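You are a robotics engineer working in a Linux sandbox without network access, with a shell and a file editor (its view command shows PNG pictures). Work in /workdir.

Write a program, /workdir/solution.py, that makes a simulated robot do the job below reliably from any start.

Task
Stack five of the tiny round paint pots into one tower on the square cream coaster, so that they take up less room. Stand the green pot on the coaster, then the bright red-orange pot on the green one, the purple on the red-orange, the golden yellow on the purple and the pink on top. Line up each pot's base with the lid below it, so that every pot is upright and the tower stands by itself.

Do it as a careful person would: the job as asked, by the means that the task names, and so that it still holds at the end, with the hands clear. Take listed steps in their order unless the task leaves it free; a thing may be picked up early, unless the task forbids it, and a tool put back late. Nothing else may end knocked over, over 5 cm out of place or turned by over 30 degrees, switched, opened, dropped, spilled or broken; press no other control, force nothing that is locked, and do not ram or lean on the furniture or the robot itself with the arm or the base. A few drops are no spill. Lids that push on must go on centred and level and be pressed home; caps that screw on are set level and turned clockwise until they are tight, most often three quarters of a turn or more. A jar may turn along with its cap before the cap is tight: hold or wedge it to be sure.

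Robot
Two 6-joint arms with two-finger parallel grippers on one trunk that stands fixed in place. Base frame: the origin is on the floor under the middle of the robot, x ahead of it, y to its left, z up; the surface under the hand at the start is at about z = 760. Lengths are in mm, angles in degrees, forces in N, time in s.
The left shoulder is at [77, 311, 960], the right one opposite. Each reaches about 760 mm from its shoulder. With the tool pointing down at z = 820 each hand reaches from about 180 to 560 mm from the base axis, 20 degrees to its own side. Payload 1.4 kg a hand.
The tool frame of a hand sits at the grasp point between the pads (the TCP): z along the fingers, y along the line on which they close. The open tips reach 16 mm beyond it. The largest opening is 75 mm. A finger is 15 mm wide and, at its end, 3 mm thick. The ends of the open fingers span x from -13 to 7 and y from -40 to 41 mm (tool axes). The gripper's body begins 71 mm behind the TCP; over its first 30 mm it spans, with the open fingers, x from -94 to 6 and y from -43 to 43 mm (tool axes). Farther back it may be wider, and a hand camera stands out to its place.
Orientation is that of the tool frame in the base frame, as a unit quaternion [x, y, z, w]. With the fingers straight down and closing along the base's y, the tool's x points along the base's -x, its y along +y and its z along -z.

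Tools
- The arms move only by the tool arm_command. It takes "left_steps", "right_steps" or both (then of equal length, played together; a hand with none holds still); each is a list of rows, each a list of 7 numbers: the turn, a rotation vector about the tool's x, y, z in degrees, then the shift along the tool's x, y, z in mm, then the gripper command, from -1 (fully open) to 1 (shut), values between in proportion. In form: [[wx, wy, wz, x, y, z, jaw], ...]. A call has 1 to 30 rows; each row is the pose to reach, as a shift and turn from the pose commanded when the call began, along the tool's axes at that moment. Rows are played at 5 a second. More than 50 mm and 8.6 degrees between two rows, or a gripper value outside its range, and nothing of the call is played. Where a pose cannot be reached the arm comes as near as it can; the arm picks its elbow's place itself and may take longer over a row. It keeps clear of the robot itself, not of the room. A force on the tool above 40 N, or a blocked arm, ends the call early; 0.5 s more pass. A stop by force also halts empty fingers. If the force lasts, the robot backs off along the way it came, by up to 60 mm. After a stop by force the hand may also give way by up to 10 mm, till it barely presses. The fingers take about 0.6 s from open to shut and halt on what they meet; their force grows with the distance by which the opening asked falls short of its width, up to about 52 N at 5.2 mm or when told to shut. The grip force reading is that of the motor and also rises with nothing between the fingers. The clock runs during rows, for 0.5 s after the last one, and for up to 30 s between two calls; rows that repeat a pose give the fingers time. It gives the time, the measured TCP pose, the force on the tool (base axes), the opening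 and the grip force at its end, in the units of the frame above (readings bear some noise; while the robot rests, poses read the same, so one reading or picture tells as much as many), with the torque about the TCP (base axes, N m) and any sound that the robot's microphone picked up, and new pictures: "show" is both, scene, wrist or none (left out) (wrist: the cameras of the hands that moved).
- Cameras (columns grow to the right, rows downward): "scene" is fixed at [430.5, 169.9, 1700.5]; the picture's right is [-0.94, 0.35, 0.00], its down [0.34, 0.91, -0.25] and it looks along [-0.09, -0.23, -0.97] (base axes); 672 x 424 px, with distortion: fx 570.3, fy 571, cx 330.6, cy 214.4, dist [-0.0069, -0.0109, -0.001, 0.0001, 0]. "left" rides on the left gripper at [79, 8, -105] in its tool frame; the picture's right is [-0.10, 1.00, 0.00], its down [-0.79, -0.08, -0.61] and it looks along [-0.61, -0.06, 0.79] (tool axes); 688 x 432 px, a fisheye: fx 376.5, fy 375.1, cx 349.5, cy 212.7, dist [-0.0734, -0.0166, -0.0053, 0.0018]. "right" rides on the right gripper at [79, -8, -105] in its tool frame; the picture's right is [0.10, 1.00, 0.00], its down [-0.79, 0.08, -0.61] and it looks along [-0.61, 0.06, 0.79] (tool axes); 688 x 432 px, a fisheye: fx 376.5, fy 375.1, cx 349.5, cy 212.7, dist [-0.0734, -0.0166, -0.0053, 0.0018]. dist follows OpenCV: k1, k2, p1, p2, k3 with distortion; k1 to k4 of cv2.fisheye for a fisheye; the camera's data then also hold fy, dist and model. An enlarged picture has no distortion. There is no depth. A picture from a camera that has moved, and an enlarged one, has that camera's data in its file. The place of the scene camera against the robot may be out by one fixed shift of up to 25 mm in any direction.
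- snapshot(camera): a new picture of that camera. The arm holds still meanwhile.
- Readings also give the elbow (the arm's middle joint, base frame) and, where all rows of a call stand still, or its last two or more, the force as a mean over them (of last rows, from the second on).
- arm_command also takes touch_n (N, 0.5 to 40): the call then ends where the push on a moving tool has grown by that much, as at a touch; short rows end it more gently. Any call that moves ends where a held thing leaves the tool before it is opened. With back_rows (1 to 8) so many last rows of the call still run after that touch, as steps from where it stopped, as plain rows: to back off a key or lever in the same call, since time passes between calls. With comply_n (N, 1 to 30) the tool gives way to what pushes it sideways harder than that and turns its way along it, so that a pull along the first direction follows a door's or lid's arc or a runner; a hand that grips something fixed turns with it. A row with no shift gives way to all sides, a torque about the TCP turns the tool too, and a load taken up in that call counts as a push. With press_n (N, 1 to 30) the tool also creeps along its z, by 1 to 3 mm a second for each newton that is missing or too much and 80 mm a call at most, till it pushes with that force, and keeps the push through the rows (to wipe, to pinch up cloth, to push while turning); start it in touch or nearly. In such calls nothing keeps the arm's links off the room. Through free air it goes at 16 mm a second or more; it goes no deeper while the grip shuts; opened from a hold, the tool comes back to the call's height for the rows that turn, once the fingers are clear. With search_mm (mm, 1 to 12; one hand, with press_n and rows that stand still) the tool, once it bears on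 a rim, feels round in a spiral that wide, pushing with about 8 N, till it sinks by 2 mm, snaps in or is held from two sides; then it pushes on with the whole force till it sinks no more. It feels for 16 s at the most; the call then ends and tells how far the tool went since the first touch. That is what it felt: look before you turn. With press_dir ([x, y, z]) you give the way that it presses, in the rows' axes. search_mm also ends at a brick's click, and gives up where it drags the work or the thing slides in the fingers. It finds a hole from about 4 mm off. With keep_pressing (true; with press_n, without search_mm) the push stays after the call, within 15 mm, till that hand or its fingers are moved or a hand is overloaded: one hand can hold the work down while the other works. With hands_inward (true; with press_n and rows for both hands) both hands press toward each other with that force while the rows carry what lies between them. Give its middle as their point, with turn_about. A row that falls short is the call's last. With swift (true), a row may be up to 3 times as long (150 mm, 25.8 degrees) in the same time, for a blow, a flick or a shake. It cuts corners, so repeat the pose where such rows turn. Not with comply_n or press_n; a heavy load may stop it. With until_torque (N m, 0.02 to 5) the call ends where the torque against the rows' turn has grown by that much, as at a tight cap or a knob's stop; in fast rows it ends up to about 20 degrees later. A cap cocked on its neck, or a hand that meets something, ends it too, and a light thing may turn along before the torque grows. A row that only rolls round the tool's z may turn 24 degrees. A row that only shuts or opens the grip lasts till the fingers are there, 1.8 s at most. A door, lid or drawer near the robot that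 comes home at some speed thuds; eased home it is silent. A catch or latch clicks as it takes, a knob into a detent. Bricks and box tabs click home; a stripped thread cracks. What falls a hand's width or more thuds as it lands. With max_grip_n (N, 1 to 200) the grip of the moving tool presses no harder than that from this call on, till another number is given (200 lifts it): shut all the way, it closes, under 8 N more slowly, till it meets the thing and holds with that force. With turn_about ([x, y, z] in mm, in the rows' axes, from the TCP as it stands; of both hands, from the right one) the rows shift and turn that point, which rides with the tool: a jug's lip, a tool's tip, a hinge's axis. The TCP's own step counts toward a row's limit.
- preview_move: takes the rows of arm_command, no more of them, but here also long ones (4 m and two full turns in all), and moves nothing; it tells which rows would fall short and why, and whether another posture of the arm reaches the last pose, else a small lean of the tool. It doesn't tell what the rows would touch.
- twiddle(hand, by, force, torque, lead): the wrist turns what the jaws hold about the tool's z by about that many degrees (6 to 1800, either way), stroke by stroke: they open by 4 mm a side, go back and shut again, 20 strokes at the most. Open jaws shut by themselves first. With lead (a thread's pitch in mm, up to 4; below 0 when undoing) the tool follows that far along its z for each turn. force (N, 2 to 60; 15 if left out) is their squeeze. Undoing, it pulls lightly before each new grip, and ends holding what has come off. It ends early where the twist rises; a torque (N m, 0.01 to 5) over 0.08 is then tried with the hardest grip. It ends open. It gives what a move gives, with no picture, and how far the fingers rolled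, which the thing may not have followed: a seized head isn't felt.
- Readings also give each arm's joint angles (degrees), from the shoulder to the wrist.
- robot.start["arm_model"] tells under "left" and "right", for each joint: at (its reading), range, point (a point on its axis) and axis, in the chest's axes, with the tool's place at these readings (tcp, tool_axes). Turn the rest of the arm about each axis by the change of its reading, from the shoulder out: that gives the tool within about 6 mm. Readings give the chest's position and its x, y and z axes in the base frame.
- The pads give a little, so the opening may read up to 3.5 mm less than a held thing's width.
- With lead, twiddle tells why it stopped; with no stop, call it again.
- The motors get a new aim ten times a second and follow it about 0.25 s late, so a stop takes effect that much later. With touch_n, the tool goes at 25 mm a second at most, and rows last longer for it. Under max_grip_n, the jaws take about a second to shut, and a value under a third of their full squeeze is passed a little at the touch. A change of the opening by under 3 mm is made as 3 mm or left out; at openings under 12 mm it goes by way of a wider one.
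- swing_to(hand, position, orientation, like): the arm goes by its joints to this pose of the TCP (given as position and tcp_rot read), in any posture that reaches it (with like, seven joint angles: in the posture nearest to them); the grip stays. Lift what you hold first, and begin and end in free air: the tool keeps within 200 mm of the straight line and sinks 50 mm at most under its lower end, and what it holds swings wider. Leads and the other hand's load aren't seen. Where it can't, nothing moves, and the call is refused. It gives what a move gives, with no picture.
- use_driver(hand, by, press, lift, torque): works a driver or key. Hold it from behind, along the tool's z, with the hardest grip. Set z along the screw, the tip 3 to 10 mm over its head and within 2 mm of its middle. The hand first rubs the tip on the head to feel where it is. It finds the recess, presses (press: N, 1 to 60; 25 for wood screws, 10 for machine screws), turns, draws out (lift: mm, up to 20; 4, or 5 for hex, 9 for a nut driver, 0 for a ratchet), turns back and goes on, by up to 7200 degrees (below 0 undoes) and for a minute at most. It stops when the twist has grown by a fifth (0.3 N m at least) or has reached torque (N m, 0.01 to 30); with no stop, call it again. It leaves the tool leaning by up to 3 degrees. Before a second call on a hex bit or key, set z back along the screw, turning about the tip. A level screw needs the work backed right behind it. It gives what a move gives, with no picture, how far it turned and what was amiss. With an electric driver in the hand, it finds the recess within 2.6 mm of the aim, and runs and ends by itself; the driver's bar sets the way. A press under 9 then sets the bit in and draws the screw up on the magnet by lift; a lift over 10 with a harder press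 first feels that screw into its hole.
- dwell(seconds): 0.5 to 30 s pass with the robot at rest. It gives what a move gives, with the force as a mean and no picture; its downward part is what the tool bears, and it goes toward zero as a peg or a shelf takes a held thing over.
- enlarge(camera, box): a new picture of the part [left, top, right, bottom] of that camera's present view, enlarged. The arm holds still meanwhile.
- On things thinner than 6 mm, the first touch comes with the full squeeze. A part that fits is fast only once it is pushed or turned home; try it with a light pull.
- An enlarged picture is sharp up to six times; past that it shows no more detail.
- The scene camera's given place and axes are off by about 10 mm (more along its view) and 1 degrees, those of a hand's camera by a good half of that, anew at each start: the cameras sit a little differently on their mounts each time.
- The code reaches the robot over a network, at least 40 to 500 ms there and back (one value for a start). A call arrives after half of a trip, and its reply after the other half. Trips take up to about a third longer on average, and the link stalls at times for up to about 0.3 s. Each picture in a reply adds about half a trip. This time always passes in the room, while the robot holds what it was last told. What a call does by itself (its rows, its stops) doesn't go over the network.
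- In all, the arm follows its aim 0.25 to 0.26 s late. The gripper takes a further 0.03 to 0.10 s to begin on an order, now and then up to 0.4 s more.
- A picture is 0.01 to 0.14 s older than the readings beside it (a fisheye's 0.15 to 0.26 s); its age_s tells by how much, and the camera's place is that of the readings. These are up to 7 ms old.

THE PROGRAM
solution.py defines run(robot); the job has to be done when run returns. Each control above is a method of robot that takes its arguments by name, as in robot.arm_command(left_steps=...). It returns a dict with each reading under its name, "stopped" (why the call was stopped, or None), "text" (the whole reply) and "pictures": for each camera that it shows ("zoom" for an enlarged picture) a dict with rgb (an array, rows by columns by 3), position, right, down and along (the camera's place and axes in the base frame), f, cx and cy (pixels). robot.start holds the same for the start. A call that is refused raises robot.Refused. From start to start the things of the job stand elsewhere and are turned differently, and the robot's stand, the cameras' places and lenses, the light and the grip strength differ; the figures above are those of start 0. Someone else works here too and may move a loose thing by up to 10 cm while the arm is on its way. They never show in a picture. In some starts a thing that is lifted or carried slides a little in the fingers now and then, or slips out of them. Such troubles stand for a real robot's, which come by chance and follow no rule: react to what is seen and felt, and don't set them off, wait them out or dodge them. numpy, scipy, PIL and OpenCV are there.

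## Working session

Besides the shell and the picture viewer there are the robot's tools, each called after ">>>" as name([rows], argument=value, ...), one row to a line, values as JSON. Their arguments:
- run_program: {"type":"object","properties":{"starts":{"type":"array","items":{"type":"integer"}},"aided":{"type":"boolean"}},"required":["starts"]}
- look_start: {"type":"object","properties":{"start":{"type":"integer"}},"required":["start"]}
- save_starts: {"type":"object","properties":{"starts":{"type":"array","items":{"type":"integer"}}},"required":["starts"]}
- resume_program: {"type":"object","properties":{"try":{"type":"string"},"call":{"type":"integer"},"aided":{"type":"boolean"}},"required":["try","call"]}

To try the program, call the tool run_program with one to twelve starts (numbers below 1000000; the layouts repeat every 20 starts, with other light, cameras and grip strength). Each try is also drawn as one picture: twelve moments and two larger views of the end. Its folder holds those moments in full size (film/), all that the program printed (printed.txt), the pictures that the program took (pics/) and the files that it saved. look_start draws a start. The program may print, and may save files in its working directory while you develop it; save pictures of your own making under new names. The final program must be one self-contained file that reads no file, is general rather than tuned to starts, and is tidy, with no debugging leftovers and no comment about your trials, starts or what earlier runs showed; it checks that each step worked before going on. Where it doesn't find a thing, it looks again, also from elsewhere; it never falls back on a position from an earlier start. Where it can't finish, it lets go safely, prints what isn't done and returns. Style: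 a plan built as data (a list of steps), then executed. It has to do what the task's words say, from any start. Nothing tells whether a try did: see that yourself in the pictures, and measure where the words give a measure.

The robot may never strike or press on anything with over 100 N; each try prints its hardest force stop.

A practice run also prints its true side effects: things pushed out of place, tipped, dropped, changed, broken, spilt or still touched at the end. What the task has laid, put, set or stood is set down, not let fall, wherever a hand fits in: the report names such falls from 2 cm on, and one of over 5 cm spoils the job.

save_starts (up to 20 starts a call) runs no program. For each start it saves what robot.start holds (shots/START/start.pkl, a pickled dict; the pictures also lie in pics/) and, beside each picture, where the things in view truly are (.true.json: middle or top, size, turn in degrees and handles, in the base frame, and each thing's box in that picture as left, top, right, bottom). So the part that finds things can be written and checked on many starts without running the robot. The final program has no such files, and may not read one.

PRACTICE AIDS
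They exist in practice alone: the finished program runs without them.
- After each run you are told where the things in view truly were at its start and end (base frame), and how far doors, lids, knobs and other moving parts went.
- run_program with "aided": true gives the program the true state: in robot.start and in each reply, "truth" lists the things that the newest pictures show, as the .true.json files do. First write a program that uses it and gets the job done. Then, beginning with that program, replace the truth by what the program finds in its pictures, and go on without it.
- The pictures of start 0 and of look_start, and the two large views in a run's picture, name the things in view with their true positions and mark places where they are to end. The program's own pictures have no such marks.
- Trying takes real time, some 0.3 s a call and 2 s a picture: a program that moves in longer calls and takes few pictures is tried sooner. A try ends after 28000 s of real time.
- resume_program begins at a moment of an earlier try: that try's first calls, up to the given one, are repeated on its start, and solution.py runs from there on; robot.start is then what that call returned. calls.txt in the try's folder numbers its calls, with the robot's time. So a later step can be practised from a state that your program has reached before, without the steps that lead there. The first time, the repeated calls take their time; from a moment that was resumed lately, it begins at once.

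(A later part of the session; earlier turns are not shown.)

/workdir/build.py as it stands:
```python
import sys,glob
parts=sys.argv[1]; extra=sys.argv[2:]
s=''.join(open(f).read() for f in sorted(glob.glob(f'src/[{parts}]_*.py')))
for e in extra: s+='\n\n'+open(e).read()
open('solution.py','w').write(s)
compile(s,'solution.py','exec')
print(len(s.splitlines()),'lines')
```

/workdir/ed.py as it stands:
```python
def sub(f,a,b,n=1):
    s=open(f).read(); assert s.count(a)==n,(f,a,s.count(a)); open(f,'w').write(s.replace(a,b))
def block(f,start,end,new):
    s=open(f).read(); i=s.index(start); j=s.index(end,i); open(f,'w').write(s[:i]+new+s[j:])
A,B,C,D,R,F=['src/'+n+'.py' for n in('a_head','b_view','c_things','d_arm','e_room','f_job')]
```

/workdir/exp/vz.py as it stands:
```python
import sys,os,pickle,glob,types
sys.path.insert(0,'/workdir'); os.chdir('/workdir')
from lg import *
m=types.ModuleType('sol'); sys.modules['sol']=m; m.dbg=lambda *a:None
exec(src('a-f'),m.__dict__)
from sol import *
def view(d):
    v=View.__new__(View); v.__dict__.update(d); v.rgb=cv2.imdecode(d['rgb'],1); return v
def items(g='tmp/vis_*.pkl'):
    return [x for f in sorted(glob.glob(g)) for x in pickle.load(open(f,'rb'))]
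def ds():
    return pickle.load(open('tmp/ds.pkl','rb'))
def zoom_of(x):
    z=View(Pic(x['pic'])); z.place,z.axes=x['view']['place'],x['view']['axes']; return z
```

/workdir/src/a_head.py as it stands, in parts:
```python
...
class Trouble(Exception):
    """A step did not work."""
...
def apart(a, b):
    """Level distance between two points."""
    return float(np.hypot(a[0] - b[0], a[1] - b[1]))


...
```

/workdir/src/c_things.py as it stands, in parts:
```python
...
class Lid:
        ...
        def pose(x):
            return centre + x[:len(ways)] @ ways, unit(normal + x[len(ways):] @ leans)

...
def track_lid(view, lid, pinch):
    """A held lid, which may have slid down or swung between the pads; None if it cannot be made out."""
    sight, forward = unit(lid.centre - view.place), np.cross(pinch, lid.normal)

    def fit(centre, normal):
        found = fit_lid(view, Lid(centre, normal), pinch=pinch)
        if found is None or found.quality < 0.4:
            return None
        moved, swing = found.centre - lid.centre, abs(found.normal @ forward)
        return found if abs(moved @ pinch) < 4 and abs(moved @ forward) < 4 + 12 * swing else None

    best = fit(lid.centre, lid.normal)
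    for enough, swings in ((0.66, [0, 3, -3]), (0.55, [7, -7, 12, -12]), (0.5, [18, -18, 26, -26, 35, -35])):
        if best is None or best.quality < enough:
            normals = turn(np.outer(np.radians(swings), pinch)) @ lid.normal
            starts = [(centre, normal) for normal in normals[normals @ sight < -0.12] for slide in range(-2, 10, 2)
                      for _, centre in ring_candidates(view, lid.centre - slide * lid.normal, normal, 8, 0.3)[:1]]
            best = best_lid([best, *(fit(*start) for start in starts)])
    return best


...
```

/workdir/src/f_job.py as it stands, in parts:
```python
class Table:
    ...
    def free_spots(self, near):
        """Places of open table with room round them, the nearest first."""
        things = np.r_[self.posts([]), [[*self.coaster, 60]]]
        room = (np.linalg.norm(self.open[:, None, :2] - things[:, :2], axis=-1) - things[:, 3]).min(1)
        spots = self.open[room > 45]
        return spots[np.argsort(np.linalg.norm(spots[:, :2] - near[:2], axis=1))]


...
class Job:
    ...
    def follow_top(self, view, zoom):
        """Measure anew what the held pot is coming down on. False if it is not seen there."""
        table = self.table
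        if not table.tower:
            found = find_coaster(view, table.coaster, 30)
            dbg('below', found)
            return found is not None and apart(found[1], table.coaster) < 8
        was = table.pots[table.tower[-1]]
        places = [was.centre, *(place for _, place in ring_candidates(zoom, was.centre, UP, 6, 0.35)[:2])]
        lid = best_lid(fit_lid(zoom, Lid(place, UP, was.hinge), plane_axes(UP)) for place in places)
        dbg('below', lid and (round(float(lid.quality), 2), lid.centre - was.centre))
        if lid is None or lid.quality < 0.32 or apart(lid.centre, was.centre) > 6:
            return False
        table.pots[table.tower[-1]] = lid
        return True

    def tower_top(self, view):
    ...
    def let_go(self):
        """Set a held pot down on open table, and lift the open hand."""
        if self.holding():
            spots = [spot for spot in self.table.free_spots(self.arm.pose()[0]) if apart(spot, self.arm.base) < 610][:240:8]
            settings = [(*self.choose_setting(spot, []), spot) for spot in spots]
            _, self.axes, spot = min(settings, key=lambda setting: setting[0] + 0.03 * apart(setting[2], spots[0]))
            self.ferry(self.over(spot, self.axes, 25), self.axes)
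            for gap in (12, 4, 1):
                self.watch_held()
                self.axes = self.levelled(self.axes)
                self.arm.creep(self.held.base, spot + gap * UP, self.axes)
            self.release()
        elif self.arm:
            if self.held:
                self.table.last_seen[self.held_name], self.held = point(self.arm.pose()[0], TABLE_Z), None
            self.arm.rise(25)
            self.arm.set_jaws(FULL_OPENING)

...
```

```bash
cd /workdir && cp -r src src_old4 && python3 - <<'E'
from ed import *
sub(C,"((0.66, [0, 3, -3]), (0.55, [7, -7, 12, -12]), (0.5, [18, -18, 26, -26, 35, -35]))","((0.66, [0, 3, -3]), (0.6, [7, -7, 12, -12]), (0.57, [18, -18, 26, -26, 35, -35]))")
sub(F,"""        if lid is None or lid.quality < 0.32 or apart(lid.centre, was.centre) > 6:
            return False
        table.pots[table.tower[-1]] = lid
        return True
""","""        if lid and lid.quality > 0.32 and apart(lid.centre, was.centre) < 6:
            table.pots[table.tower[-1]] = lid
            return True
        return lid is not None and lid.quality > 0.2 and apart(lid.centre, was.centre) < 1
""")
sub(F,"""            spots = [spot for spot in self.table.free_spots(self.arm.pose()[0]) if apart(spot, self.arm.base) < 610][:240:8]
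            settings""","""            spots = [spot for spot in self.table.free_spots(self.arm.pose()[0]) if apart(spot, self.arm.base) < 610][:240:8]
            if not spots:
                raise Trouble(f"there is no room to set the {self.held_name} pot down")
            settings""")
E
python3 build.py a-f devwrap.py; ls runs; cat exp/a1.py | head -60
```

```text
1374 lines
002_start0
003_start10
003_start16
003_start2
003_start3
004_start1
004_start4
005_start0
006_start5
006_start6
007_start5
008_start5
009_start5
010_start0
010_start5
011_start7
012_start0
013_start0
013_start10
013_start4
013_start6
014_start1
014_start10
014_start3
014_start4
014_start6
014_start7
015_start22
015_start24
015_start28
015_start29
015_start3
015_start31
015_start6
015_start7
016_start22
017_start22
018_start17
018_start18
018_start19
018_start23
018_start24
018_start29
019_start40
019_start41
019_start42
019_start43
019_start44
019_start45
019_start46
019_start47
019_start48
019_start49
from vz import *
N={'green':'green','orange':'red-orange','purple':'purple','yellow':'yellow','pink':'pink'}
def truth(L,i):
    return {N[t['name'].split()[0]]:np.array(t['centre']) for t in L[i][2].get('truth',[]) if t['name'].endswith('paint pot') and t['name'].split()[0] in N}
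for d in sorted(glob.glob('runs/'+sys.argv[1])):
    L=load(d); V=pickle.load(open(d+'/vis.pkl','rb')); print(d)
    for k,x in enumerate(V):
        if x['kind']=='held' and k+1<len(V) and V[k+1]['kind']=='measure' and V[k+1]['span']==14 and V[k+1]['i']-x['i']>2 and V[k+1]['result']:
            p,A=x['pose']; y=V[k+1]
            j=k
            while not(V[j]['kind']=='measure' and V[j]['span']==8): j-=1
            g=V[j]; pre=(g['result']['centre']-g['pose'][0])@g['pose'][1]
            first=V[j+1]['result']; first=first and (first['centre']-V[j+1]['pose'][0])@V[j+1]['pose'][1]
            last=(x['result']['centre']-p)@A
            f=unit(-A[:,0]*[1,1,0]); B=np.array([f,np.cross(UP,f),UP])
            T=truth(L,y['i']); tr=T[x['name']]-T[x['tower'][-1]] if x['tower'] and x['tower'][-1] in T else np.full(3,np.nan)
            base=x['result']['centre']-RING_HEIGHT*x['result']['normal']
            print(f"{x['i']:3} {x['name'][:6]:6} {x['side'][0]} tilt {lean(-A[:,2]):2.0f} pre",pre.round(1),'last',last.round(1),f"q {x['result']['quality']:.2f} lean {lean(x['result']['normal']):.1f} miss",(B@(base-x['top'])).round(1),'chk',(B@(y['result']['centre']-x['top']-19.7*UP)).round(1),'true',(B@tr)[:2].round(1))
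```

>>> run_program(starts=[50,51,52,53,54,55,56,57,58,59])

```text
start 50: the program ran to its end; ended at 449 s after 290 calls; force stops 0; side effects: none; picture: runs/020_start50/film.png
truly, at the start (base frame, mm): green paint pot middle [361.0, 64.0, 769.0], turned 135.0 degrees; square clay coaster middle [484.0, -30.0, 764.0], turned -137.0 degrees; orange paint pot middle [552.0, -99.0, 769.0], turned 135.0 degrees; purple paint pot middle [445.0, 49.0, 769.0], turned 135.0 degrees; yellow paint pot middle [332.0, -21.0, 769.0], turned 135.0 degrees; pink paint pot middle [495.0, -156.0, 769.0], turned 135.0 degrees; green paint pot lid middle [361.0, 63.0, 779.0], turned to -0.0 degrees (shut 0.0, open 150.0); purple paint pot lid middle [446.0, 49.0, 779.0], turned to -0.0 degrees (shut 0.0, open 150.0); tea light carton lid middle [347.0, -364.0, 829.0], turned to -0.0 degrees (shut 0.0, open 170.0); lid middle [406.0, -395.0, 868.0], turned 135.0 degrees; pink paint pot lid middle [495.0, -156.0, 779.0], turned to -0.0 degrees (shut 0.0, open 150.0); yellow paint pot lid middle [333.0, -22.0, 779.0], turned to -0.0 degrees (shut 0.0, open 150.0); tea light carton middle [346.0, -362.0, 794.0], turned 125.0 degrees; oil bottle middle [406.0, -395.0, 816.0], turned 135.0 degrees; toffee bag middle [489.0, -355.0, 785.0], turned 120.0 degrees; orange paint pot lid middle [552.0, -99.0, 779.0], turned to -0.0 degrees (shut 0.0, open 150.0)
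truly, at the end (base frame, mm): green paint pot middle [483.0, -30.0, 777.0], turned 125.0 degrees; square clay coaster middle [484.0, -30.0, 764.0], turned -137.0 degrees; orange paint pot middle [482.0, -30.0, 797.0], turned 134.0 degrees; purple paint pot middle [482.0, -29.0, 817.0], turned 165.0 degrees; yellow paint pot middle [482.0, -29.0, 837.0], turned 105.0 degrees; pink paint pot middle [481.0, -28.0, 857.0], turned 146.0 degrees; damp clay cup middle [206.0, -636.0, 789.0], turned 135.0 degrees; lid middle [406.0, -395.0, 868.0], turned 135.0 degrees; tea light carton lid middle [347.0, -364.0, 829.0], turned to -0.0 degrees (shut 0.0, open 170.0); ware board middle [191.0, -643.0, 764.0], turned 135.0 degrees; damp clay bowl middle [238.0, -709.0, 785.0], turned 135.0 degrees; oil bottle middle [406.0, -395.0, 816.0], turned 135.0 degrees; tea light carton middle [346.0, -362.0, 794.0], turned 125.0 degrees; brown paint pot lid middle [400.0, -683.0, 779.0], turned to -0.0 degrees (shut 0.0, open 150.0); brown paint pot middle [400.0, -682.0, 769.0], turned 135.0 degrees; craft moss middle [456.0, -464.0, 772.0], turned 135.0 degrees
truly, parts that move: green paint pot lid turns from 0 (shut) to 150 (open) degrees: -0 at the start, -0 to -0 on the way, -0 at the end; purple paint pot lid turns from 0 (shut) to 150 (open) degrees: -0 at the start, -0 to -0 on the way, -0 at the end; tea light carton lid turns from 0 (shut) to 170 (open) degrees: -0 at the start, -0 to -0 on the way, -0 at the end; pink paint pot lid turns from 0 (shut) to 150 (open) degrees: -0 at the start, -0 to -0 on the way, 0 at the end; yellow paint pot lid turns from 0 (shut) to 150 (open) degrees: -0 at the start, -0 to -0 on the way, -0 at the end; orange paint pot lid turns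 from 0 (shut) to 150 (open) degrees: -0 at the start, -0 to -0 on the way, -0 at the end; brown paint pot lid turns from 0 (shut) to 150 (open) degrees: -0 at the start, -0 to -0 on the way, -0 at the end
The five pots stand in one tower.

start 51: the program ran to its end; ended at 425 s after 295 calls; force stops 0; side effects: none; picture: runs/020_start51/film.png
truly, at the start (base frame, mm): green paint pot middle [431.0, 134.0, 769.0], turned 135.0 degrees; square clay coaster middle [467.0, -40.0, 764.0], turned 93.0 degrees; orange paint pot middle [622.0, -28.0, 769.0], turned 135.0 degrees; purple paint pot middle [516.0, 120.0, 769.0], turned 135.0 degrees; yellow paint pot middle [403.0, 49.0, 769.0], turned 135.0 degrees; pink paint pot middle [566.0, -85.0, 769.0], turned 135.0 degrees; green paint pot lid middle [432.0, 134.0, 779.0], turned to -0.0 degrees (shut 0.0, open 150.0); yellow paint pot lid middle [403.0, 49.0, 779.0], turned to -0.0 degrees (shut 0.0, open 150.0); purple paint pot lid middle [517.0, 120.0, 779.0], turned to -0.0 degrees (shut 0.0, open 150.0); tea light carton lid middle [418.0, -293.0, 829.0], turned to -0.0 degrees (shut 0.0, open 170.0); tea light carton middle [417.0, -292.0, 794.0], turned 125.0 degrees; lid middle [477.0, -325.0, 868.0], turned 135.0 degrees; pink paint pot lid middle [566.0, -85.0, 779.0], turned to -0.0 degrees (shut 0.0, open 150.0); oil bottle middle [477.0, -325.0, 816.0], turned 135.0 degrees; toffee bag middle [560.0, -285.0, 785.0], turned 120.0 degrees; orange paint pot lid middle [623.0, -29.0, 779.0], turned to -0.0 degrees (shut 0.0, open 150.0)
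truly, at the end (base frame, mm): green paint pot middle [465.0, -37.0, 777.0], turned 135.0 degrees; square clay coaster middle [467.0, -40.0, 764.0], turned 93.0 degrees; orange paint pot middle [462.0, -39.0, 797.0], turned 138.0 degrees; purple paint pot middle [462.0, -37.0, 817.0], turned 135.0 degrees; yellow paint pot middle [463.0, -37.0, 837.0], turned 95.0 degrees; pink paint pot middle [462.0, -36.0, 857.0], turned 135.0 degrees; damp clay cup middle [276.0, -565.0, 789.0], turned 135.0 degrees; ware board middle [262.0, -573.0, 764.0], turned 135.0 degrees; damp clay bowl middle [309.0, -639.0, 785.0], turned 135.0 degrees; wire loop tool middle [198.0, -662.0, 765.0], turned 139.0 degrees; wooden potter's rib middle [105.0, -572.0, 762.0], turned 155.0 degrees; rubber stamp middle [120.0, -679.0, 799.0], turned 149.0 degrees; dial middle [28.0, -636.0, 808.0], turned to 0.0 degrees (shut 0.0, open 355.0); kitchen timer middle [28.0, -636.0, 777.0], turned -165.0 degrees; brown paint pot lid middle [471.0, -612.0, 779.0], turned to -0.0 degrees (shut 0.0, open 150.0); ware card middle [194.0, -767.0, 760.0], turned 126.0 degrees
truly, parts that move: green paint pot lid turns from 0 (shut) to 150 (open) degrees: -0 at the start, -0 to -0 on the way, -0 at the end; yellow paint pot lid turns from 0 (shut) to 150 (open) degrees: -0 at the start, -0 to -0 on the way, -0 at the end; purple paint pot lid turns from 0 (shut) to 150 (open) degrees: -0 at the start, -0 to -0 on the way, -0 at the end; tea light carton lid turns from 0 (shut) to 170 (open) degrees: -0 at the start, -0 to -0 on the way, -0 at the end; pink paint pot lid turns from 0 (shut) to 150 (open) degrees: -0 at the start, -0 to -0 on the way, -0 at the end; orange paint pot lid turns from 0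 (shut) to 150 (open) degrees: -0 at the start, -0 to -0 on the way, -0 at the end; brown paint pot lid turns from 0 (shut) to 150 (open) degrees: -0 at the start, -0 to -0 on the way, -0 at the end; dial turns from 0 (shut) to 355 (open) degrees: 0 at the start, 0 to 0 on the way, 0 at the end
The five pots stand in one tower.

start 52: the program ran to its end; ended at 434 s after 301 calls; force stops 0; side effects: none; picture: runs/020_start52/film.png
truly, at the start (base frame, mm): green paint pot middle [396.0, 99.0, 769.0], turned 135.0 degrees; square clay coaster middle [400.0, -67.0, 764.0], turned 111.0 degrees; orange paint pot middle [587.0, -64.0, 769.0], turned 135.0 degrees; purple paint pot middle [481.0, 85.0, 769.0], turned 135.0 degrees; yellow paint pot middle [368.0, 14.0, 769.0], turned 135.0 degrees; pink paint pot middle [530.0, -120.0, 769.0], turned 135.0 degrees; tea light carton lid middle [382.0, -329.0, 829.0], turned to -0.0 degrees (shut 0.0, open 170.0); yellow paint pot lid middle [368.0, 14.0, 779.0], turned to -0.0 degrees (shut 0.0, open 150.0); pink paint pot lid middle [531.0, -121.0, 779.0], turned to -0.0 degrees (shut 0.0, open 150.0); tea light carton middle [381.0, -327.0, 794.0], turned 125.0 degrees; lid middle [442.0, -360.0, 868.0], turned 135.0 degrees; oil bottle middle [442.0, -360.0, 816.0], turned 135.0 degrees; toffee bag middle [525.0, -320.0, 785.0], turned 120.0 degrees; orange paint pot lid middle [587.0, -64.0, 779.0], turned to -0.0 degrees (shut 0.0, open 150.0); green paint pot lid middle [396.0, 99.0, 779.0], turned to -0.0 degrees (shut 0.0, open 150.0); purple paint pot lid middle [481.0, 84.0, 779.0], turned to -0.0 degrees (shut 0.0, open 150.0)
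truly, at the end (base frame, mm): green paint pot middle [401.0, -67.0, 777.0], turned 135.0 degrees; square clay coaster middle [400.0, -67.0, 764.0], turned 111.0 degrees; orange paint pot middle [399.0, -67.0, 797.0], turned 135.0 degrees; purple paint pot middle [399.0, -68.0, 817.0], turned 45.0 degrees; yellow paint pot middle [399.0, -67.0, 837.0], turned 139.0 degrees; pink paint pot middle [399.0, -67.0, 857.0], turned 135.0 degrees; damp clay cup middle [241.0, -600.0, 789.0], turned 135.0 degrees; ware board middle [226.0, -608.0, 764.0], turned 135.0 degrees; damp clay bowl middle [274.0, -674.0, 785.0], turned 135.0 degrees; wire loop tool middle [163.0, -697.0, 765.0], turned 139.0 degrees; wooden potter's rib middle [70.0, -608.0, 762.0], turned 155.0 degrees; rubber stamp middle [85.0, -714.0, 799.0], turned 149.0 degrees; lid middle [442.0, -360.0, 868.0], turned 135.0 degrees; brown paint pot lid middle [435.0, -647.0, 779.0], turned to -0.0 degrees (shut 0.0, open 150.0); tea light carton lid middle [382.0, -329.0, 829.0], turned to -0.0 degrees (shut 0.0, open 170.0); brown paint pot middle [435.0, -647.0, 769.0], turned 135.0 degrees
truly, parts that move: tea light carton lid turns from 0 (shut) to 170 (open) degrees: -0 at the start, -0 to -0 on the way, -0 at the end; yellow paint pot lid turns from 0 (shut) to 150 (open) degrees: -0 at the start, -0 to -0 on the way, -0 at the end; pink paint pot lid turns from 0 (shut) to 150 (open) degrees: -0 at the start, -0 to -0 on the way, 0 at the end; orange paint pot lid turns from 0 (shut) to 150 (open) degrees: -0 at the start, -0 to -0 on the way, -0 at the end; green paint pot lid turns from 0 (shut) to 150 (open) degrees: -0 at the start, -0 to -0 on the way, -0 at the end; purple paint pot lid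 turns from 0 (shut) to 150 (open) degrees: -0 at the start, -0 to -0 on the way, -0 at the end; brown paint pot lid turns from 0 (shut) to 150 (open) degrees: -0 at the start, -0 to -0 on the way, -0 at the end
The five pots stand in one tower.

start 53: the program ran to its end; ended at 484 s after 281 calls; force stops 0; side effects: none; picture: runs/020_start53/film.png
truly, at the start (base frame, mm): green paint pot middle [396.0, 99.0, 769.0], turned 135.0 degrees; square clay coaster middle [389.0, -141.0, 764.0], turned 161.0 degrees; orange paint pot middle [587.0, -64.0, 769.0], turned 135.0 degrees; purple paint pot middle [481.0, 85.0, 769.0], turned 135.0 degrees; yellow paint pot middle [368.0, 14.0, 769.0], turned 135.0 degrees; pink paint pot middle [530.0, -120.0, 769.0], turned 135.0 degrees; green paint pot lid middle [396.0, 99.0, 779.0], turned to -0.0 degrees (shut 0.0, open 150.0); tea light carton lid middle [382.0, -329.0, 829.0], turned to -0.0 degrees (shut 0.0, open 170.0); purple paint pot lid middle [481.0, 84.0, 779.0], turned to -0.0 degrees (shut 0.0, open 150.0); yellow paint pot lid middle [368.0, 14.0, 779.0], turned to -0.0 degrees (shut 0.0, open 150.0); tea light carton middle [381.0, -327.0, 794.0], turned 125.0 degrees; lid middle [442.0, -360.0, 868.0], turned 135.0 degrees; pink paint pot lid middle [531.0, -121.0, 779.0], turned to -0.0 degrees (shut 0.0, open 150.0); oil bottle middle [442.0, -360.0, 816.0], turned 135.0 degrees; toffee bag middle [525.0, -320.0, 785.0], turned 120.0 degrees; orange paint pot lid middle [587.0, -64.0, 779.0], turned to -0.0 degrees (shut 0.0, open 150.0)
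truly, at the end (base frame, mm): green paint pot middle [389.0, -141.0, 777.0], turned 135.0 degrees; square clay coaster middle [389.0, -141.0, 764.0], turned 161.0 degrees; orange paint pot middle [387.0, -141.0, 797.0], turned 135.0 degrees; purple paint pot middle [387.0, -142.0, 817.0], turned 135.0 degrees; yellow paint pot middle [388.0, -141.0, 837.0], turned 135.0 degrees; pink paint pot middle [388.0, -141.0, 857.0], turned 135.0 degrees; damp clay cup middle [241.0, -600.0, 789.0], turned 135.0 degrees; ware board middle [226.0, -608.0, 764.0], turned 135.0 degrees; damp clay bowl middle [274.0, -674.0, 785.0], turned 135.0 degrees; lid middle [442.0, -360.0, 868.0], turned 135.0 degrees; wire loop tool middle [163.0, -697.0, 765.0], turned 139.0 degrees; wooden potter's rib middle [70.0, -608.0, 762.0], turned 155.0 degrees; tea light carton lid middle [382.0, -329.0, 829.0], turned to -0.0 degrees (shut 0.0, open 170.0); brown paint pot lid middle [435.0, -647.0, 779.0], turned to -0.0 degrees (shut 0.0, open 150.0); rubber stamp middle [85.0, -714.0, 799.0], turned 149.0 degrees; brown paint pot middle [435.0, -647.0, 769.0], turned 135.0 degrees
truly, parts that move: green paint pot lid turns from 0 (shut) to 150 (open) degrees: -0 at the start, -0 to -0 on the way, -0 at the end; tea light carton lid turns from 0 (shut) to 170 (open) degrees: -0 at the start, -0 to -0 on the way, -0 at the end; purple paint pot lid turns from 0 (shut) to 150 (open) degrees: -0 at the start, -0 to -0 on the way, -0 at the end; yellow paint pot lid turns from 0 (shut) to 150 (open) degrees: -0 at the start, -0 to -0 on the way, -0 at the end; pink paint pot lid turns from 0 (shut) to 150 (open) degrees: -0 at the start, -0 to -0 on the way, -0 at the end; orange paint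 pot lid turns from 0 (shut) to 150 (open) degrees: -0 at the start, -0 to -0 on the way, -0 at the end; brown paint pot lid turns from 0 (shut) to 150 (open) degrees: -0 at the start, -0 to -0 on the way, -0 at the end
The five pots stand in one tower.

start 54: the program ran to its end; ended at 399 s after 271 calls; force stops 0; side effects: none; picture: runs/020_start54/film.png
truly, at the start (base frame, mm): green paint pot middle [361.0, 64.0, 769.0], turned 135.0 degrees; square clay coaster middle [382.0, -100.0, 764.0], turned 135.0 degrees; orange paint pot middle [552.0, -99.0, 769.0], turned 135.0 degrees; purple paint pot middle [445.0, 49.0, 769.0], turned 135.0 degrees; yellow paint pot middle [332.0, -21.0, 769.0], turned 135.0 degrees; pink paint pot middle [495.0, -156.0, 769.0], turned 135.0 degrees; green paint pot lid middle [361.0, 63.0, 779.0], turned to -0.0 degrees (shut 0.0, open 150.0); yellow paint pot lid middle [333.0, -22.0, 779.0], turned to -0.0 degrees (shut 0.0, open 150.0); pink paint pot lid middle [495.0, -156.0, 779.0], turned to -0.0 degrees (shut 0.0, open 150.0); tea light carton lid middle [347.0, -364.0, 829.0], turned to -0.0 degrees (shut 0.0, open 170.0); lid middle [406.0, -395.0, 868.0], turned 135.0 degrees; purple paint pot lid middle [446.0, 49.0, 779.0], turned to -0.0 degrees (shut 0.0, open 150.0); tea light carton middle [346.0, -362.0, 794.0], turned 125.0 degrees; oil bottle middle [406.0, -395.0, 816.0], turned 135.0 degrees; toffee bag middle [489.0, -355.0, 785.0], turned 120.0 degrees; orange paint pot lid middle [552.0, -99.0, 779.0], turned to -0.0 degrees (shut 0.0, open 150.0)
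truly, at the end (base frame, mm): green paint pot middle [382.0, -99.0, 777.0], turned 135.0 degrees; square clay coaster middle [382.0, -100.0, 764.0], turned 135.0 degrees; orange paint pot middle [382.0, -100.0, 797.0], turned 135.0 degrees; purple paint pot middle [382.0, -101.0, 817.0], turned 135.0 degrees; yellow paint pot middle [381.0, -100.0, 837.0], turned 136.0 degrees; pink paint pot middle [380.0, -101.0, 857.0], turned 135.0 degrees; damp clay cup middle [206.0, -636.0, 789.0], turned 135.0 degrees; ware board middle [191.0, -643.0, 764.0], turned 135.0 degrees; lid middle [406.0, -395.0, 868.0], turned 135.0 degrees; tea light carton lid middle [347.0, -364.0, 829.0], turned to -0.0 degrees (shut 0.0, open 170.0); damp clay bowl middle [238.0, -709.0, 785.0], turned 135.0 degrees; tea light carton middle [346.0, -362.0, 794.0], turned 125.0 degrees; oil bottle middle [406.0, -395.0, 816.0], turned 135.0 degrees; wooden potter's rib middle [34.0, -643.0, 762.0], turned 155.0 degrees; brown paint pot lid middle [400.0, -683.0, 779.0], turned to -0.0 degrees (shut 0.0, open 150.0); wire loop tool middle [127.0, -733.0, 765.0], turned 139.0 degrees
truly, parts that move: green paint pot lid turns from 0 (shut) to 150 (open) degrees: -0 at the start, -0 to -0 on the way, -0 at the end; yellow paint pot lid turns from 0 (shut) to 150 (open) degrees: -0 at the start, -0 to -0 on the way, -0 at the end; pink paint pot lid turns from 0 (shut) to 150 (open) degrees: -0 at the start, -0 to -0 on the way, -0 at the end; tea light carton lid turns from 0 (shut) to 170 (open) degrees: -0 at the start, -0 to -0 on the way, -0 at the end; purple paint pot lid turns from 0 (shut) to 150 (open) degrees: -0 at the start, -0 to -0 on the way, -0 at the end; orange paint pot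 lid turns from 0 (shut) to 150 (open) degrees: -0 at the start, -0 to -0 on the way, -0 at the end; brown paint pot lid turns from 0 (shut) to 150 (open) degrees: -0 at the start, -0 to -0 on the way, -0 at the end
The five pots stand in one tower.

start 55: the program ran to its end; ended at 455 s after 284 calls; force stops 0; side effects: none; picture: runs/020_start55/film.png
truly, at the start (base frame, mm): green paint pot middle [396.0, 99.0, 769.0], turned 135.0 degrees; square clay coaster middle [516.0, -31.0, 764.0], turned 140.0 degrees; orange paint pot middle [587.0, -64.0, 769.0], turned 135.0 degrees; purple paint pot middle [481.0, 85.0, 769.0], turned 135.0 degrees; yellow paint pot middle [368.0, 14.0, 769.0], turned 135.0 degrees; pink paint pot middle [530.0, -120.0, 769.0], turned 135.0 degrees; yellow paint pot lid middle [368.0, 14.0, 779.0], turned to -0.0 degrees (shut 0.0, open 150.0); green paint pot lid middle [396.0, 99.0, 779.0], turned to -0.0 degrees (shut 0.0, open 150.0); pink paint pot lid middle [531.0, -121.0, 779.0], turned to -0.0 degrees (shut 0.0, open 150.0); tea light carton lid middle [382.0, -329.0, 829.0], turned to -0.0 degrees (shut 0.0, open 170.0); tea light carton middle [381.0, -327.0, 794.0], turned 125.0 degrees; lid middle [442.0, -360.0, 868.0], turned 135.0 degrees; purple paint pot lid middle [481.0, 84.0, 779.0], turned to -0.0 degrees (shut 0.0, open 150.0); oil bottle middle [442.0, -360.0, 816.0], turned 135.0 degrees; orange paint pot lid middle [587.0, -64.0, 779.0], turned to -0.0 degrees (shut 0.0, open 150.0); toffee bag middle [525.0, -320.0, 785.0], turned 120.0 degrees
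truly, at the end (base frame, mm): green paint pot middle [517.0, -31.0, 777.0], turned 70.0 degrees; square clay coaster middle [516.0, -31.0, 764.0], turned 140.0 degrees; orange paint pot middle [517.0, -30.0, 797.0], turned 135.0 degrees; purple paint pot middle [516.0, -30.0, 817.0], turned 155.0 degrees; yellow paint pot middle [515.0, -30.0, 837.0], turned 165.0 degrees; pink paint pot middle [515.0, -30.0, 857.0], turned 170.0 degrees; damp clay cup middle [241.0, -600.0, 789.0], turned 135.0 degrees; ware board middle [226.0, -608.0, 764.0], turned 135.0 degrees; damp clay bowl middle [274.0, -674.0, 785.0], turned 135.0 degrees; lid middle [442.0, -360.0, 868.0], turned 135.0 degrees; tea light carton lid middle [382.0, -329.0, 829.0], turned to -0.0 degrees (shut 0.0, open 170.0); wooden potter's rib middle [70.0, -608.0, 762.0], turned 155.0 degrees; wire loop tool middle [163.0, -697.0, 765.0], turned 139.0 degrees; tea light carton middle [381.0, -327.0, 794.0], turned 125.0 degrees; rubber stamp middle [85.0, -714.0, 799.0], turned 149.0 degrees; oil bottle middle [442.0, -360.0, 816.0], turned 135.0 degrees
truly, parts that move: yellow paint pot lid turns from 0 (shut) to 150 (open) degrees: -0 at the start, -0 to -0 on the way, -0 at the end; green paint pot lid turns from 0 (shut) to 150 (open) degrees: -0 at the start, -0 to -0 on the way, -0 at the end; pink paint pot lid turns from 0 (shut) to 150 (open) degrees: -0 at the start, -0 to -0 on the way, 0 at the end; tea light carton lid turns from 0 (shut) to 170 (open) degrees: -0 at the start, -0 to -0 on the way, -0 at the end; purple paint pot lid turns from 0 (shut) to 150 (open) degrees: -0 at the start, -0 to -0 on the way, -0 at the end; orange paint pot lid turns from 0 (shut) to 150 (open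) degrees: -0 at the start, -0 to -0 on the way, -0 at the end; brown paint pot lid turns from 0 (shut) to 150 (open) degrees: -0 at the start, -0 to -0 on the way, -0 at the end
The five pots stand in one tower.

start 56: the program ran to its end; ended at 452 s after 318 calls; force stops 0; side effects: none; picture: runs/020_start56/film.png
truly, at the start (base frame, mm): green paint pot middle [431.0, 64.0, 769.0], turned 135.0 degrees; square clay coaster middle [506.0, -47.0, 764.0], turned -97.0 degrees; orange paint pot middle [622.0, -99.0, 769.0], turned 135.0 degrees; purple paint pot middle [516.0, 49.0, 769.0], turned 135.0 degrees; yellow paint pot middle [403.0, -21.0, 769.0], turned 135.0 degrees; pink paint pot middle [566.0, -156.0, 769.0], turned 135.0 degrees; tea light carton lid middle [418.0, -364.0, 829.0], turned to -0.0 degrees (shut 0.0, open 170.0); tea light carton middle [417.0, -362.0, 794.0], turned 125.0 degrees; lid middle [477.0, -395.0, 868.0], turned 135.0 degrees; yellow paint pot lid middle [403.0, -22.0, 779.0], turned to -0.0 degrees (shut 0.0, open 150.0); oil bottle middle [477.0, -395.0, 816.0], turned 135.0 degrees; pink paint pot lid middle [566.0, -156.0, 779.0], turned to -0.0 degrees (shut 0.0, open 150.0); toffee bag middle [560.0, -355.0, 785.0], turned 120.0 degrees; green paint pot lid middle [432.0, 63.0, 779.0], turned to -0.0 degrees (shut 0.0, open 150.0); orange paint pot lid middle [623.0, -99.0, 779.0], turned to -0.0 degrees (shut 0.0, open 150.0); purple paint pot lid middle [517.0, 49.0, 779.0], turned to -0.0 degrees (shut 0.0, open 150.0)
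truly, at the end (base frame, mm): green paint pot middle [507.0, -46.0, 777.0], turned 135.0 degrees; square clay coaster middle [506.0, -47.0, 764.0], turned -97.0 degrees; orange paint pot middle [506.0, -46.0, 797.0], turned 135.0 degrees; purple paint pot middle [506.0, -46.0, 817.0], turned 135.0 degrees; yellow paint pot middle [505.0, -45.0, 837.0], turned 165.0 degrees; pink paint pot middle [505.0, -45.0, 857.0], turned 135.0 degrees; damp clay cup middle [276.0, -636.0, 789.0], turned 135.0 degrees; ware board middle [262.0, -643.0, 764.0], turned 135.0 degrees; wooden potter's rib middle [105.0, -643.0, 762.0], turned 155.0 degrees; damp clay bowl middle [309.0, -709.0, 785.0], turned 135.0 degrees; tea light carton lid middle [418.0, -364.0, 829.0], turned to -0.0 degrees (shut 0.0, open 170.0); lid middle [477.0, -395.0, 868.0], turned 135.0 degrees; wire loop tool middle [198.0, -733.0, 765.0], turned 139.0 degrees; rubber stamp middle [120.0, -750.0, 799.0], turned 149.0 degrees; dial middle [28.0, -707.0, 808.0], turned to 0.0 degrees (shut 0.0, open 355.0); tea light carton middle [417.0, -362.0, 794.0], turned 125.0 degrees
truly, parts that move: tea light carton lid turns from 0 (shut) to 170 (open) degrees: -0 at the start, -0 to -0 on the way, -0 at the end; yellow paint pot lid turns from 0 (shut) to 150 (open) degrees: -0 at the start, -0 to -0 on the way, -0 at the end; pink paint pot lid turns from 0 (shut) to 150 (open) degrees: -0 at the start, -0 to -0 on the way, -0 at the end; green paint pot lid turns from 0 (shut) to 150 (open) degrees: -0 at the start, -0 to -0 on the way, -0 at the end; orange paint pot lid turns from 0 (shut) to 150 (open) degrees: -0 at the start, -0 to -0 on the way, -0 at the end; purple paint pot lid turns from 0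 (shut) to 150 (open) degrees: -0 at the start, -0 to -0 on the way, -0 at the end; brown paint pot lid turns from 0 (shut) to 150 (open) degrees: -0 at the start, -0 to -0 on the way, -0 at the end; dial turns from 0 (shut) to 355 (open) degrees: 0 at the start, 0 to 0 on the way, 0 at the end
The five pots stand in one tower.

start 57: the program ran to its end; ended at 467 s after 341 calls; force stops 0; side effects: none; picture: runs/020_start57/film.png
truly, at the start (base frame, mm): green paint pot middle [361.0, 64.0, 769.0], turned 135.0 degrees; square clay coaster middle [344.0, -107.0, 764.0], turned -125.0 degrees; orange paint pot middle [552.0, -99.0, 769.0], turned 135.0 degrees; purple paint pot middle [445.0, 49.0, 769.0], turned 135.0 degrees; yellow paint pot middle [332.0, -21.0, 769.0], turned 135.0 degrees; pink paint pot middle [495.0, -156.0, 769.0], turned 135.0 degrees; green paint pot lid middle [361.0, 63.0, 779.0], turned to -0.0 degrees (shut 0.0, open 150.0); yellow paint pot lid middle [333.0, -22.0, 779.0], turned to -0.0 degrees (shut 0.0, open 150.0); purple paint pot lid middle [446.0, 49.0, 779.0], turned to -0.0 degrees (shut 0.0, open 150.0); tea light carton lid middle [347.0, -364.0, 829.0], turned to -0.0 degrees (shut 0.0, open 170.0); lid middle [406.0, -395.0, 868.0], turned 135.0 degrees; tea light carton middle [346.0, -362.0, 794.0], turned 125.0 degrees; oil bottle middle [406.0, -395.0, 816.0], turned 135.0 degrees; pink paint pot lid middle [495.0, -156.0, 779.0], turned to -0.0 degrees (shut 0.0, open 150.0); toffee bag middle [489.0, -355.0, 785.0], turned 120.0 degrees; lid middle [628.0, -234.0, 880.0], turned 129.0 degrees
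truly, at the end (base frame, mm): green paint pot middle [343.0, -107.0, 777.0], turned 135.0 degrees; square clay coaster middle [344.0, -107.0, 764.0], turned -125.0 degrees; orange paint pot middle [342.0, -107.0, 797.0], turned 136.0 degrees; purple paint pot middle [341.0, -107.0, 817.0], turned 135.0 degrees; yellow paint pot middle [342.0, -107.0, 837.0], turned 135.0 degrees; pink paint pot middle [342.0, -108.0, 857.0], turned 135.0 degrees; damp clay cup middle [206.0, -636.0, 789.0], turned 135.0 degrees; lid middle [406.0, -395.0, 868.0], turned 135.0 degrees; tea light carton lid middle [347.0, -364.0, 829.0], turned to -0.0 degrees (shut 0.0, open 170.0); ware board middle [191.0, -643.0, 764.0], turned 135.0 degrees; damp clay bowl middle [238.0, -709.0, 785.0], turned 135.0 degrees; tea light carton middle [346.0, -362.0, 794.0], turned 125.0 degrees; oil bottle middle [406.0, -395.0, 816.0], turned 135.0 degrees; wooden potter's rib middle [34.0, -643.0, 762.0], turned 155.0 degrees; brown paint pot lid middle [400.0, -683.0, 779.0], turned to -0.0 degrees (shut 0.0, open 150.0); wire loop tool middle [127.0, -733.0, 765.0], turned 139.0 degrees
truly, parts that move: green paint pot lid turns from 0 (shut) to 150 (open) degrees: -0 at the start, -0 to -0 on the way, -0 at the end; yellow paint pot lid turns from 0 (shut) to 150 (open) degrees: -0 at the start, -0 to -0 on the way, -0 at the end; purple paint pot lid turns from 0 (shut) to 150 (open) degrees: -0 at the start, -0 to 0.3 on the way, -0 at the end; tea light carton lid turns from 0 (shut) to 170 (open) degrees: -0 at the start, -0 to -0 on the way, -0 at the end; pink paint pot lid turns from 0 (shut) to 150 (open) degrees: -0 at the start, -0 to -0 on the way, -0 at the end; orange paint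 pot lid turns from 0 (shut) to 150 (open) degrees: -0 at the start, -0 to -0 on the way, -0 at the end; brown paint pot lid turns from 0 (shut) to 150 (open) degrees: -0 at the start, -0 to -0 on the way, -0 at the end; dial turns from 0 (shut) to 355 (open) degrees: 0 at the start, 0 to 0 on the way, 0 at the end
Setback at 'grip': the red-orange pot is not well between the fingers.
The five pots stand in one tower.

start 58: the program ran to its end; ended at 517 s after 345 calls; force stops 0; side effects: none; picture: runs/020_start58/film.png
truly, at the start (base frame, mm): green paint pot middle [396.0, 99.0, 769.0], turned 135.0 degrees; square clay coaster middle [527.0, 23.0, 764.0], turned -33.0 degrees; orange paint pot middle [587.0, -64.0, 769.0], turned 135.0 degrees; purple paint pot middle [481.0, 85.0, 769.0], turned 135.0 degrees; yellow paint pot middle [368.0, 14.0, 769.0], turned 135.0 degrees; pink paint pot middle [530.0, -120.0, 769.0], turned 135.0 degrees; green paint pot lid middle [396.0, 99.0, 779.0], turned to -0.0 degrees (shut 0.0, open 150.0); tea light carton lid middle [382.0, -329.0, 829.0], turned to -0.0 degrees (shut 0.0, open 170.0); purple paint pot lid middle [481.0, 84.0, 779.0], turned to -0.0 degrees (shut 0.0, open 150.0); yellow paint pot lid middle [368.0, 14.0, 779.0], turned to -0.0 degrees (shut 0.0, open 150.0); lid middle [442.0, -360.0, 868.0], turned 135.0 degrees; tea light carton middle [381.0, -327.0, 794.0], turned 125.0 degrees; pink paint pot lid middle [531.0, -121.0, 779.0], turned to -0.0 degrees (shut 0.0, open 150.0); oil bottle middle [442.0, -360.0, 816.0], turned 135.0 degrees; toffee bag middle [525.0, -320.0, 785.0], turned 120.0 degrees; orange paint pot lid middle [587.0, -64.0, 779.0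], turned to -0.0 degrees (shut 0.0, open 150.0)
truly, at the end (base frame, mm): green paint pot middle [527.0, 23.0, 777.0], turned 135.0 degrees; square clay coaster middle [527.0, 23.0, 764.0], turned -33.0 degrees; orange paint pot middle [527.0, 24.0, 797.0], turned 145.0 degrees; purple paint pot middle [527.0, 23.0, 817.0], turned 135.0 degrees; yellow paint pot middle [528.0, 23.0, 837.0], turned 135.0 degrees; pink paint pot middle [527.0, 24.0, 857.0], turned -155.0 degrees; damp clay cup middle [241.0, -600.0, 789.0], turned 135.0 degrees; ware board middle [226.0, -608.0, 764.0], turned 135.0 degrees; lid middle [442.0, -360.0, 868.0], turned 135.0 degrees; tea light carton lid middle [382.0, -329.0, 829.0], turned to -0.0 degrees (shut 0.0, open 170.0); damp clay bowl middle [274.0, -674.0, 785.0], turned 135.0 degrees; tea light carton middle [381.0, -327.0, 794.0], turned 125.0 degrees; wooden potter's rib middle [70.0, -608.0, 762.0], turned 155.0 degrees; oil bottle middle [442.0, -360.0, 816.0], turned 135.0 degrees; wire loop tool middle [163.0, -697.0, 765.0], turned 139.0 degrees; brown paint pot lid middle [435.0, -647.0, 779.0], turned to -0.0 degrees (shut 0.0, open 150.0)
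truly, parts that move: green paint pot lid turns from 0 (shut) to 150 (open) degrees: -0 at the start, -0 to -0 on the way, -0 at the end; tea light carton lid turns from 0 (shut) to 170 (open) degrees: -0 at the start, -0 to -0 on the way, -0 at the end; purple paint pot lid turns from 0 (shut) to 150 (open) degrees: -0 at the start, -0 to -0 on the way, -0 at the end; yellow paint pot lid turns from 0 (shut) to 150 (open) degrees: -0 at the start, -0 to -0 on the way, -0 at the end; pink paint pot lid turns from 0 (shut) to 150 (open) degrees: -0 at the start, -0 to -0 on the way, -0 at the end; orange paint pot lid turns from 0 (shut) to 150 (open) degrees: -0 at the start, -0 to -0 on the way, -0 at the end; brown paint pot lid turns from 0 (shut) to 150 (open) degrees: -0 at the start, -0 to -0 on the way, -0 at the end
The five pots stand in one tower.

start 59: the program ran to its end; ended at 473 s after 324 calls; force stops 0; side effects: none; picture: runs/020_start59/film.png
truly, at the start (base frame, mm): green paint pot middle [396.0, 99.0, 769.0], turned 135.0 degrees; square clay coaster middle [435.0, -47.0, 764.0], turned -128.0 degrees; orange paint pot middle [587.0, -64.0, 769.0], turned 135.0 degrees; purple paint pot middle [481.0, 85.0, 769.0], turned 135.0 degrees; yellow paint pot middle [368.0, 14.0, 769.0], turned 135.0 degrees; pink paint pot middle [530.0, -120.0, 769.0], turned 135.0 degrees; tea light carton lid middle [382.0, -329.0, 829.0], turned to -0.0 degrees (shut 0.0, open 170.0); lid middle [442.0, -360.0, 868.0], turned 135.0 degrees; tea light carton middle [381.0, -327.0, 794.0], turned 125.0 degrees; oil bottle middle [442.0, -360.0, 816.0], turned 135.0 degrees; pink paint pot lid middle [531.0, -121.0, 779.0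], turned to -0.0 degrees (shut 0.0, open 150.0); toffee bag middle [525.0, -320.0, 785.0], turned 120.0 degrees; yellow paint pot lid middle [368.0, 14.0, 779.0], turned to -0.0 degrees (shut 0.0, open 150.0); sticky note pad middle [607.0, -255.0, 784.0], turned 130.0 degrees; lid middle [663.0, -199.0, 880.0], turned 129.0 degrees; orange paint pot lid middle [587.0, -64.0, 779.0], turned to -0.0 degrees (shut 0.0, open 150.0)
truly, at the end (base frame, mm): green paint pot middle [433.0, -48.0, 777.0], turned 134.0 degrees; square clay coaster middle [435.0, -47.0, 764.0], turned -128.0 degrees; orange paint pot middle [432.0, -48.0, 797.0], turned 135.0 degrees; purple paint pot middle [433.0, -47.0, 817.0], turned 125.0 degrees; yellow paint pot middle [434.0, -48.0, 837.0], turned 135.0 degrees; pink paint pot middle [434.0, -46.0, 857.0], turned 155.0 degrees; damp clay cup middle [241.0, -600.0, 789.0], turned 135.0 degrees; ware board middle [226.0, -608.0, 764.0], turned 135.0 degrees; damp clay bowl middle [274.0, -674.0, 785.0], turned 135.0 degrees; lid middle [442.0, -360.0, 868.0], turned 135.0 degrees; tea light carton lid middle [382.0, -329.0, 829.0], turned to -0.0 degrees (shut 0.0, open 170.0); wooden potter's rib middle [70.0, -608.0, 762.0], turned 155.0 degrees; wire loop tool middle [163.0, -697.0, 765.0], turned 139.0 degrees; tea light carton middle [381.0, -327.0, 794.0], turned 125.0 degrees; oil bottle middle [442.0, -360.0, 816.0], turned 135.0 degrees; rubber stamp middle [85.0, -714.0, 799.0], turned 149.0 degrees
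truly, parts that move: tea light carton lid turns from 0 (shut) to 170 (open) degrees: -0 at the start, -0 to -0 on the way, -0 at the end; pink paint pot lid turns from 0 (shut) to 150 (open) degrees: -0 at the start, -0 to -0 on the way, -0 at the end; yellow paint pot lid turns from 0 (shut) to 150 (open) degrees: -0 at the start, -0 to -0 on the way, -0 at the end; orange paint pot lid turns from 0 (shut) to 150 (open) degrees: -0 at the start, -0 to -0 on the way, -0 at the end; brown paint pot lid turns from 0 (shut) to 150 (open) degrees: -0 at the start, -0 to -0 on the way, -0 at the end; green paint pot lid turns from 0 (shut) to 150 (open) degrees: -0 at the start, -0 to -0 on the way, -0 at the end; purple paint pot lid turns from 0 (shut) to 150 (open) degrees: -0 at the start, -0 to -0 on the way, -0 at the end
Setback at 'approach': the purple pot is not where it was.
The five pots stand in one tower.
```

```bash
cd /workdir/exp && python3 a1.py '020_start5[017]' | cut -c1-190; cd ..; grep -c "STEP stack" runs/020_*/dbg.txt; for d in runs/020_*; do echo $d $(grep -c "lower" $d/dbg.txt) $(grep -c "descend" $d/dbg.txt) $(grep -c "held None" $d/dbg.txt); done
```

```text
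runs/020_start50
 81 green  r tilt  0 pre [-1.7 -0.6  6.4] last [-2.2  0.4  4.5] q 0.83 lean 0.1 miss [-0.3  0.3  1.5] chk [-0.2 -0.  -0.4] true [nan nan]
129 red-or r tilt 16 pre [-1.8 -0.4  5.9] last [-2.8  0.4  4.3] q 0.76 lean 0.0 miss [-0.1 -0.5 -0.2] chk [-0.4 -0.5 -0.1] true [nan nan]
193 purple r tilt  8 pre [-2.1  0.5  4.7] last [-2.5  0.4  4.7] q 0.84 lean 0.1 miss [-0.2  0.8  2. ] chk [-0.5  1.1  0.4] true [nan nan]
238 yellow r tilt 12 pre [-2.1  0.7  6.2] last [-1.9  0.4  6.4] q 0.82 lean 0.1 miss [-0.1  0.3  0. ] chk [-0.   0.5  0.1] true [nan nan]
283 pink   r tilt 31 pre [-2.6  0.1  4.7] last [-2.7  0.4  5.1] q 0.58 lean 0.2 miss [-0.4 -0.4 -0.3] chk [-1.4 -0.4  0.2] true [nan nan]
runs/020_start51
 82 green  l tilt 15 pre [-1.8  0.7  5.3] last [-1.9 -0.4  5.4] q 0.75 lean 0.6 miss [-1.1 -0.1  0.9] chk [-2.3 -0.3 -0.1] true [nan nan]
129 red-or r tilt 39 pre [-2.8 -0.6  5. ] last [-3.7  2.   5.4] q 0.61 lean 0.5 miss [-1.  -0.6  0.6] chk [-2.7 -0.8 -0.1] true [nan nan]
178 purple l tilt 16 pre [-2.1 -0.6  7. ] last [-2.5 -0.4  7.5] q 0.76 lean 0.1 miss [-0.4  1.  -0.8] chk [-1.   1.1  0.2] true [nan nan]
229 yellow r tilt 12 pre [-1.1  0.8  7.3] last [-1.2  0.4  7.3] q 0.80 lean 0.3 miss [ 0.3 -0.6  1.7] chk [ 0.5 -0.6  0.1] true [nan nan]
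288 pink   l tilt 39 pre [-4.3  0.3  5.1] last [-5.5 -0.2  4.5] q 0.61 lean 0.3 miss [-1.  -0.5  1.5] chk [-1.  -0.4 -0.1] true [nan nan]
runs/020_start57
 80 green  r tilt  0 pre [-2.2 -1.3  4.8] last [-2.1  0.2  4.6] q 0.86 lean 0.2 miss [-0.5 -0.1  2.3] chk [-1.5 -0.3 -0.6] true [nan nan]
193 red-or r tilt 16 pre [-2.  -0.9  6.4] last [-2.9  0.2  4.9] q 0.75 lean 0.4 miss [-1.2 -0.5 -0. ] chk [-1.2 -0.6 -0.1] true [nan nan]
253 purple r tilt  0 pre [-2.1  1.   5.5] last [-2.1  0.2  2. ] q 0.88 lean 0.2 miss [-0.2  1.4  1.6] chk [-0.6  0.2  0.5] true [nan nan]
294 yellow r tilt  0 pre [-1.8 -0.2  5.1] last [-1.9  0.2  5.1] q 0.84 lean 0.1 miss [-0.6 -0.5  0.7] chk [-0.7 -0.3 -0. ] true [nan nan]
334 pink   r tilt  1 pre [-1.7  1.1  6.6] last [-1.8  0.2  6.9] q 0.82 lean 0.2 miss [-0.7  0.4  0.9] chk [-1.   0.4 -0.1] true [nan nan]
runs/020_start50/dbg.txt:5
runs/020_start51/dbg.txt:5
runs/020_start52/dbg.txt:5
runs/020_start53/dbg.txt:5
runs/020_start54/dbg.txt:5
runs/020_start55/dbg.txt:5
runs/020_start56/dbg.txt:5
runs/020_start57/dbg.txt:5
runs/020_start58/dbg.txt:5
runs/020_start59/dbg.txt:5
runs/020_start50 25 6 0
runs/020_start51 21 9 0
runs/020_start52 27 6 0
runs/020_start53 22 5 0
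runs/020_start54 20 7 0
runs/020_start55 18 9 0
runs/020_start56 25 12 0
runs/020_start57 29 9 0
runs/020_start58 31 6 0
runs/020_start59 26 9 0
```

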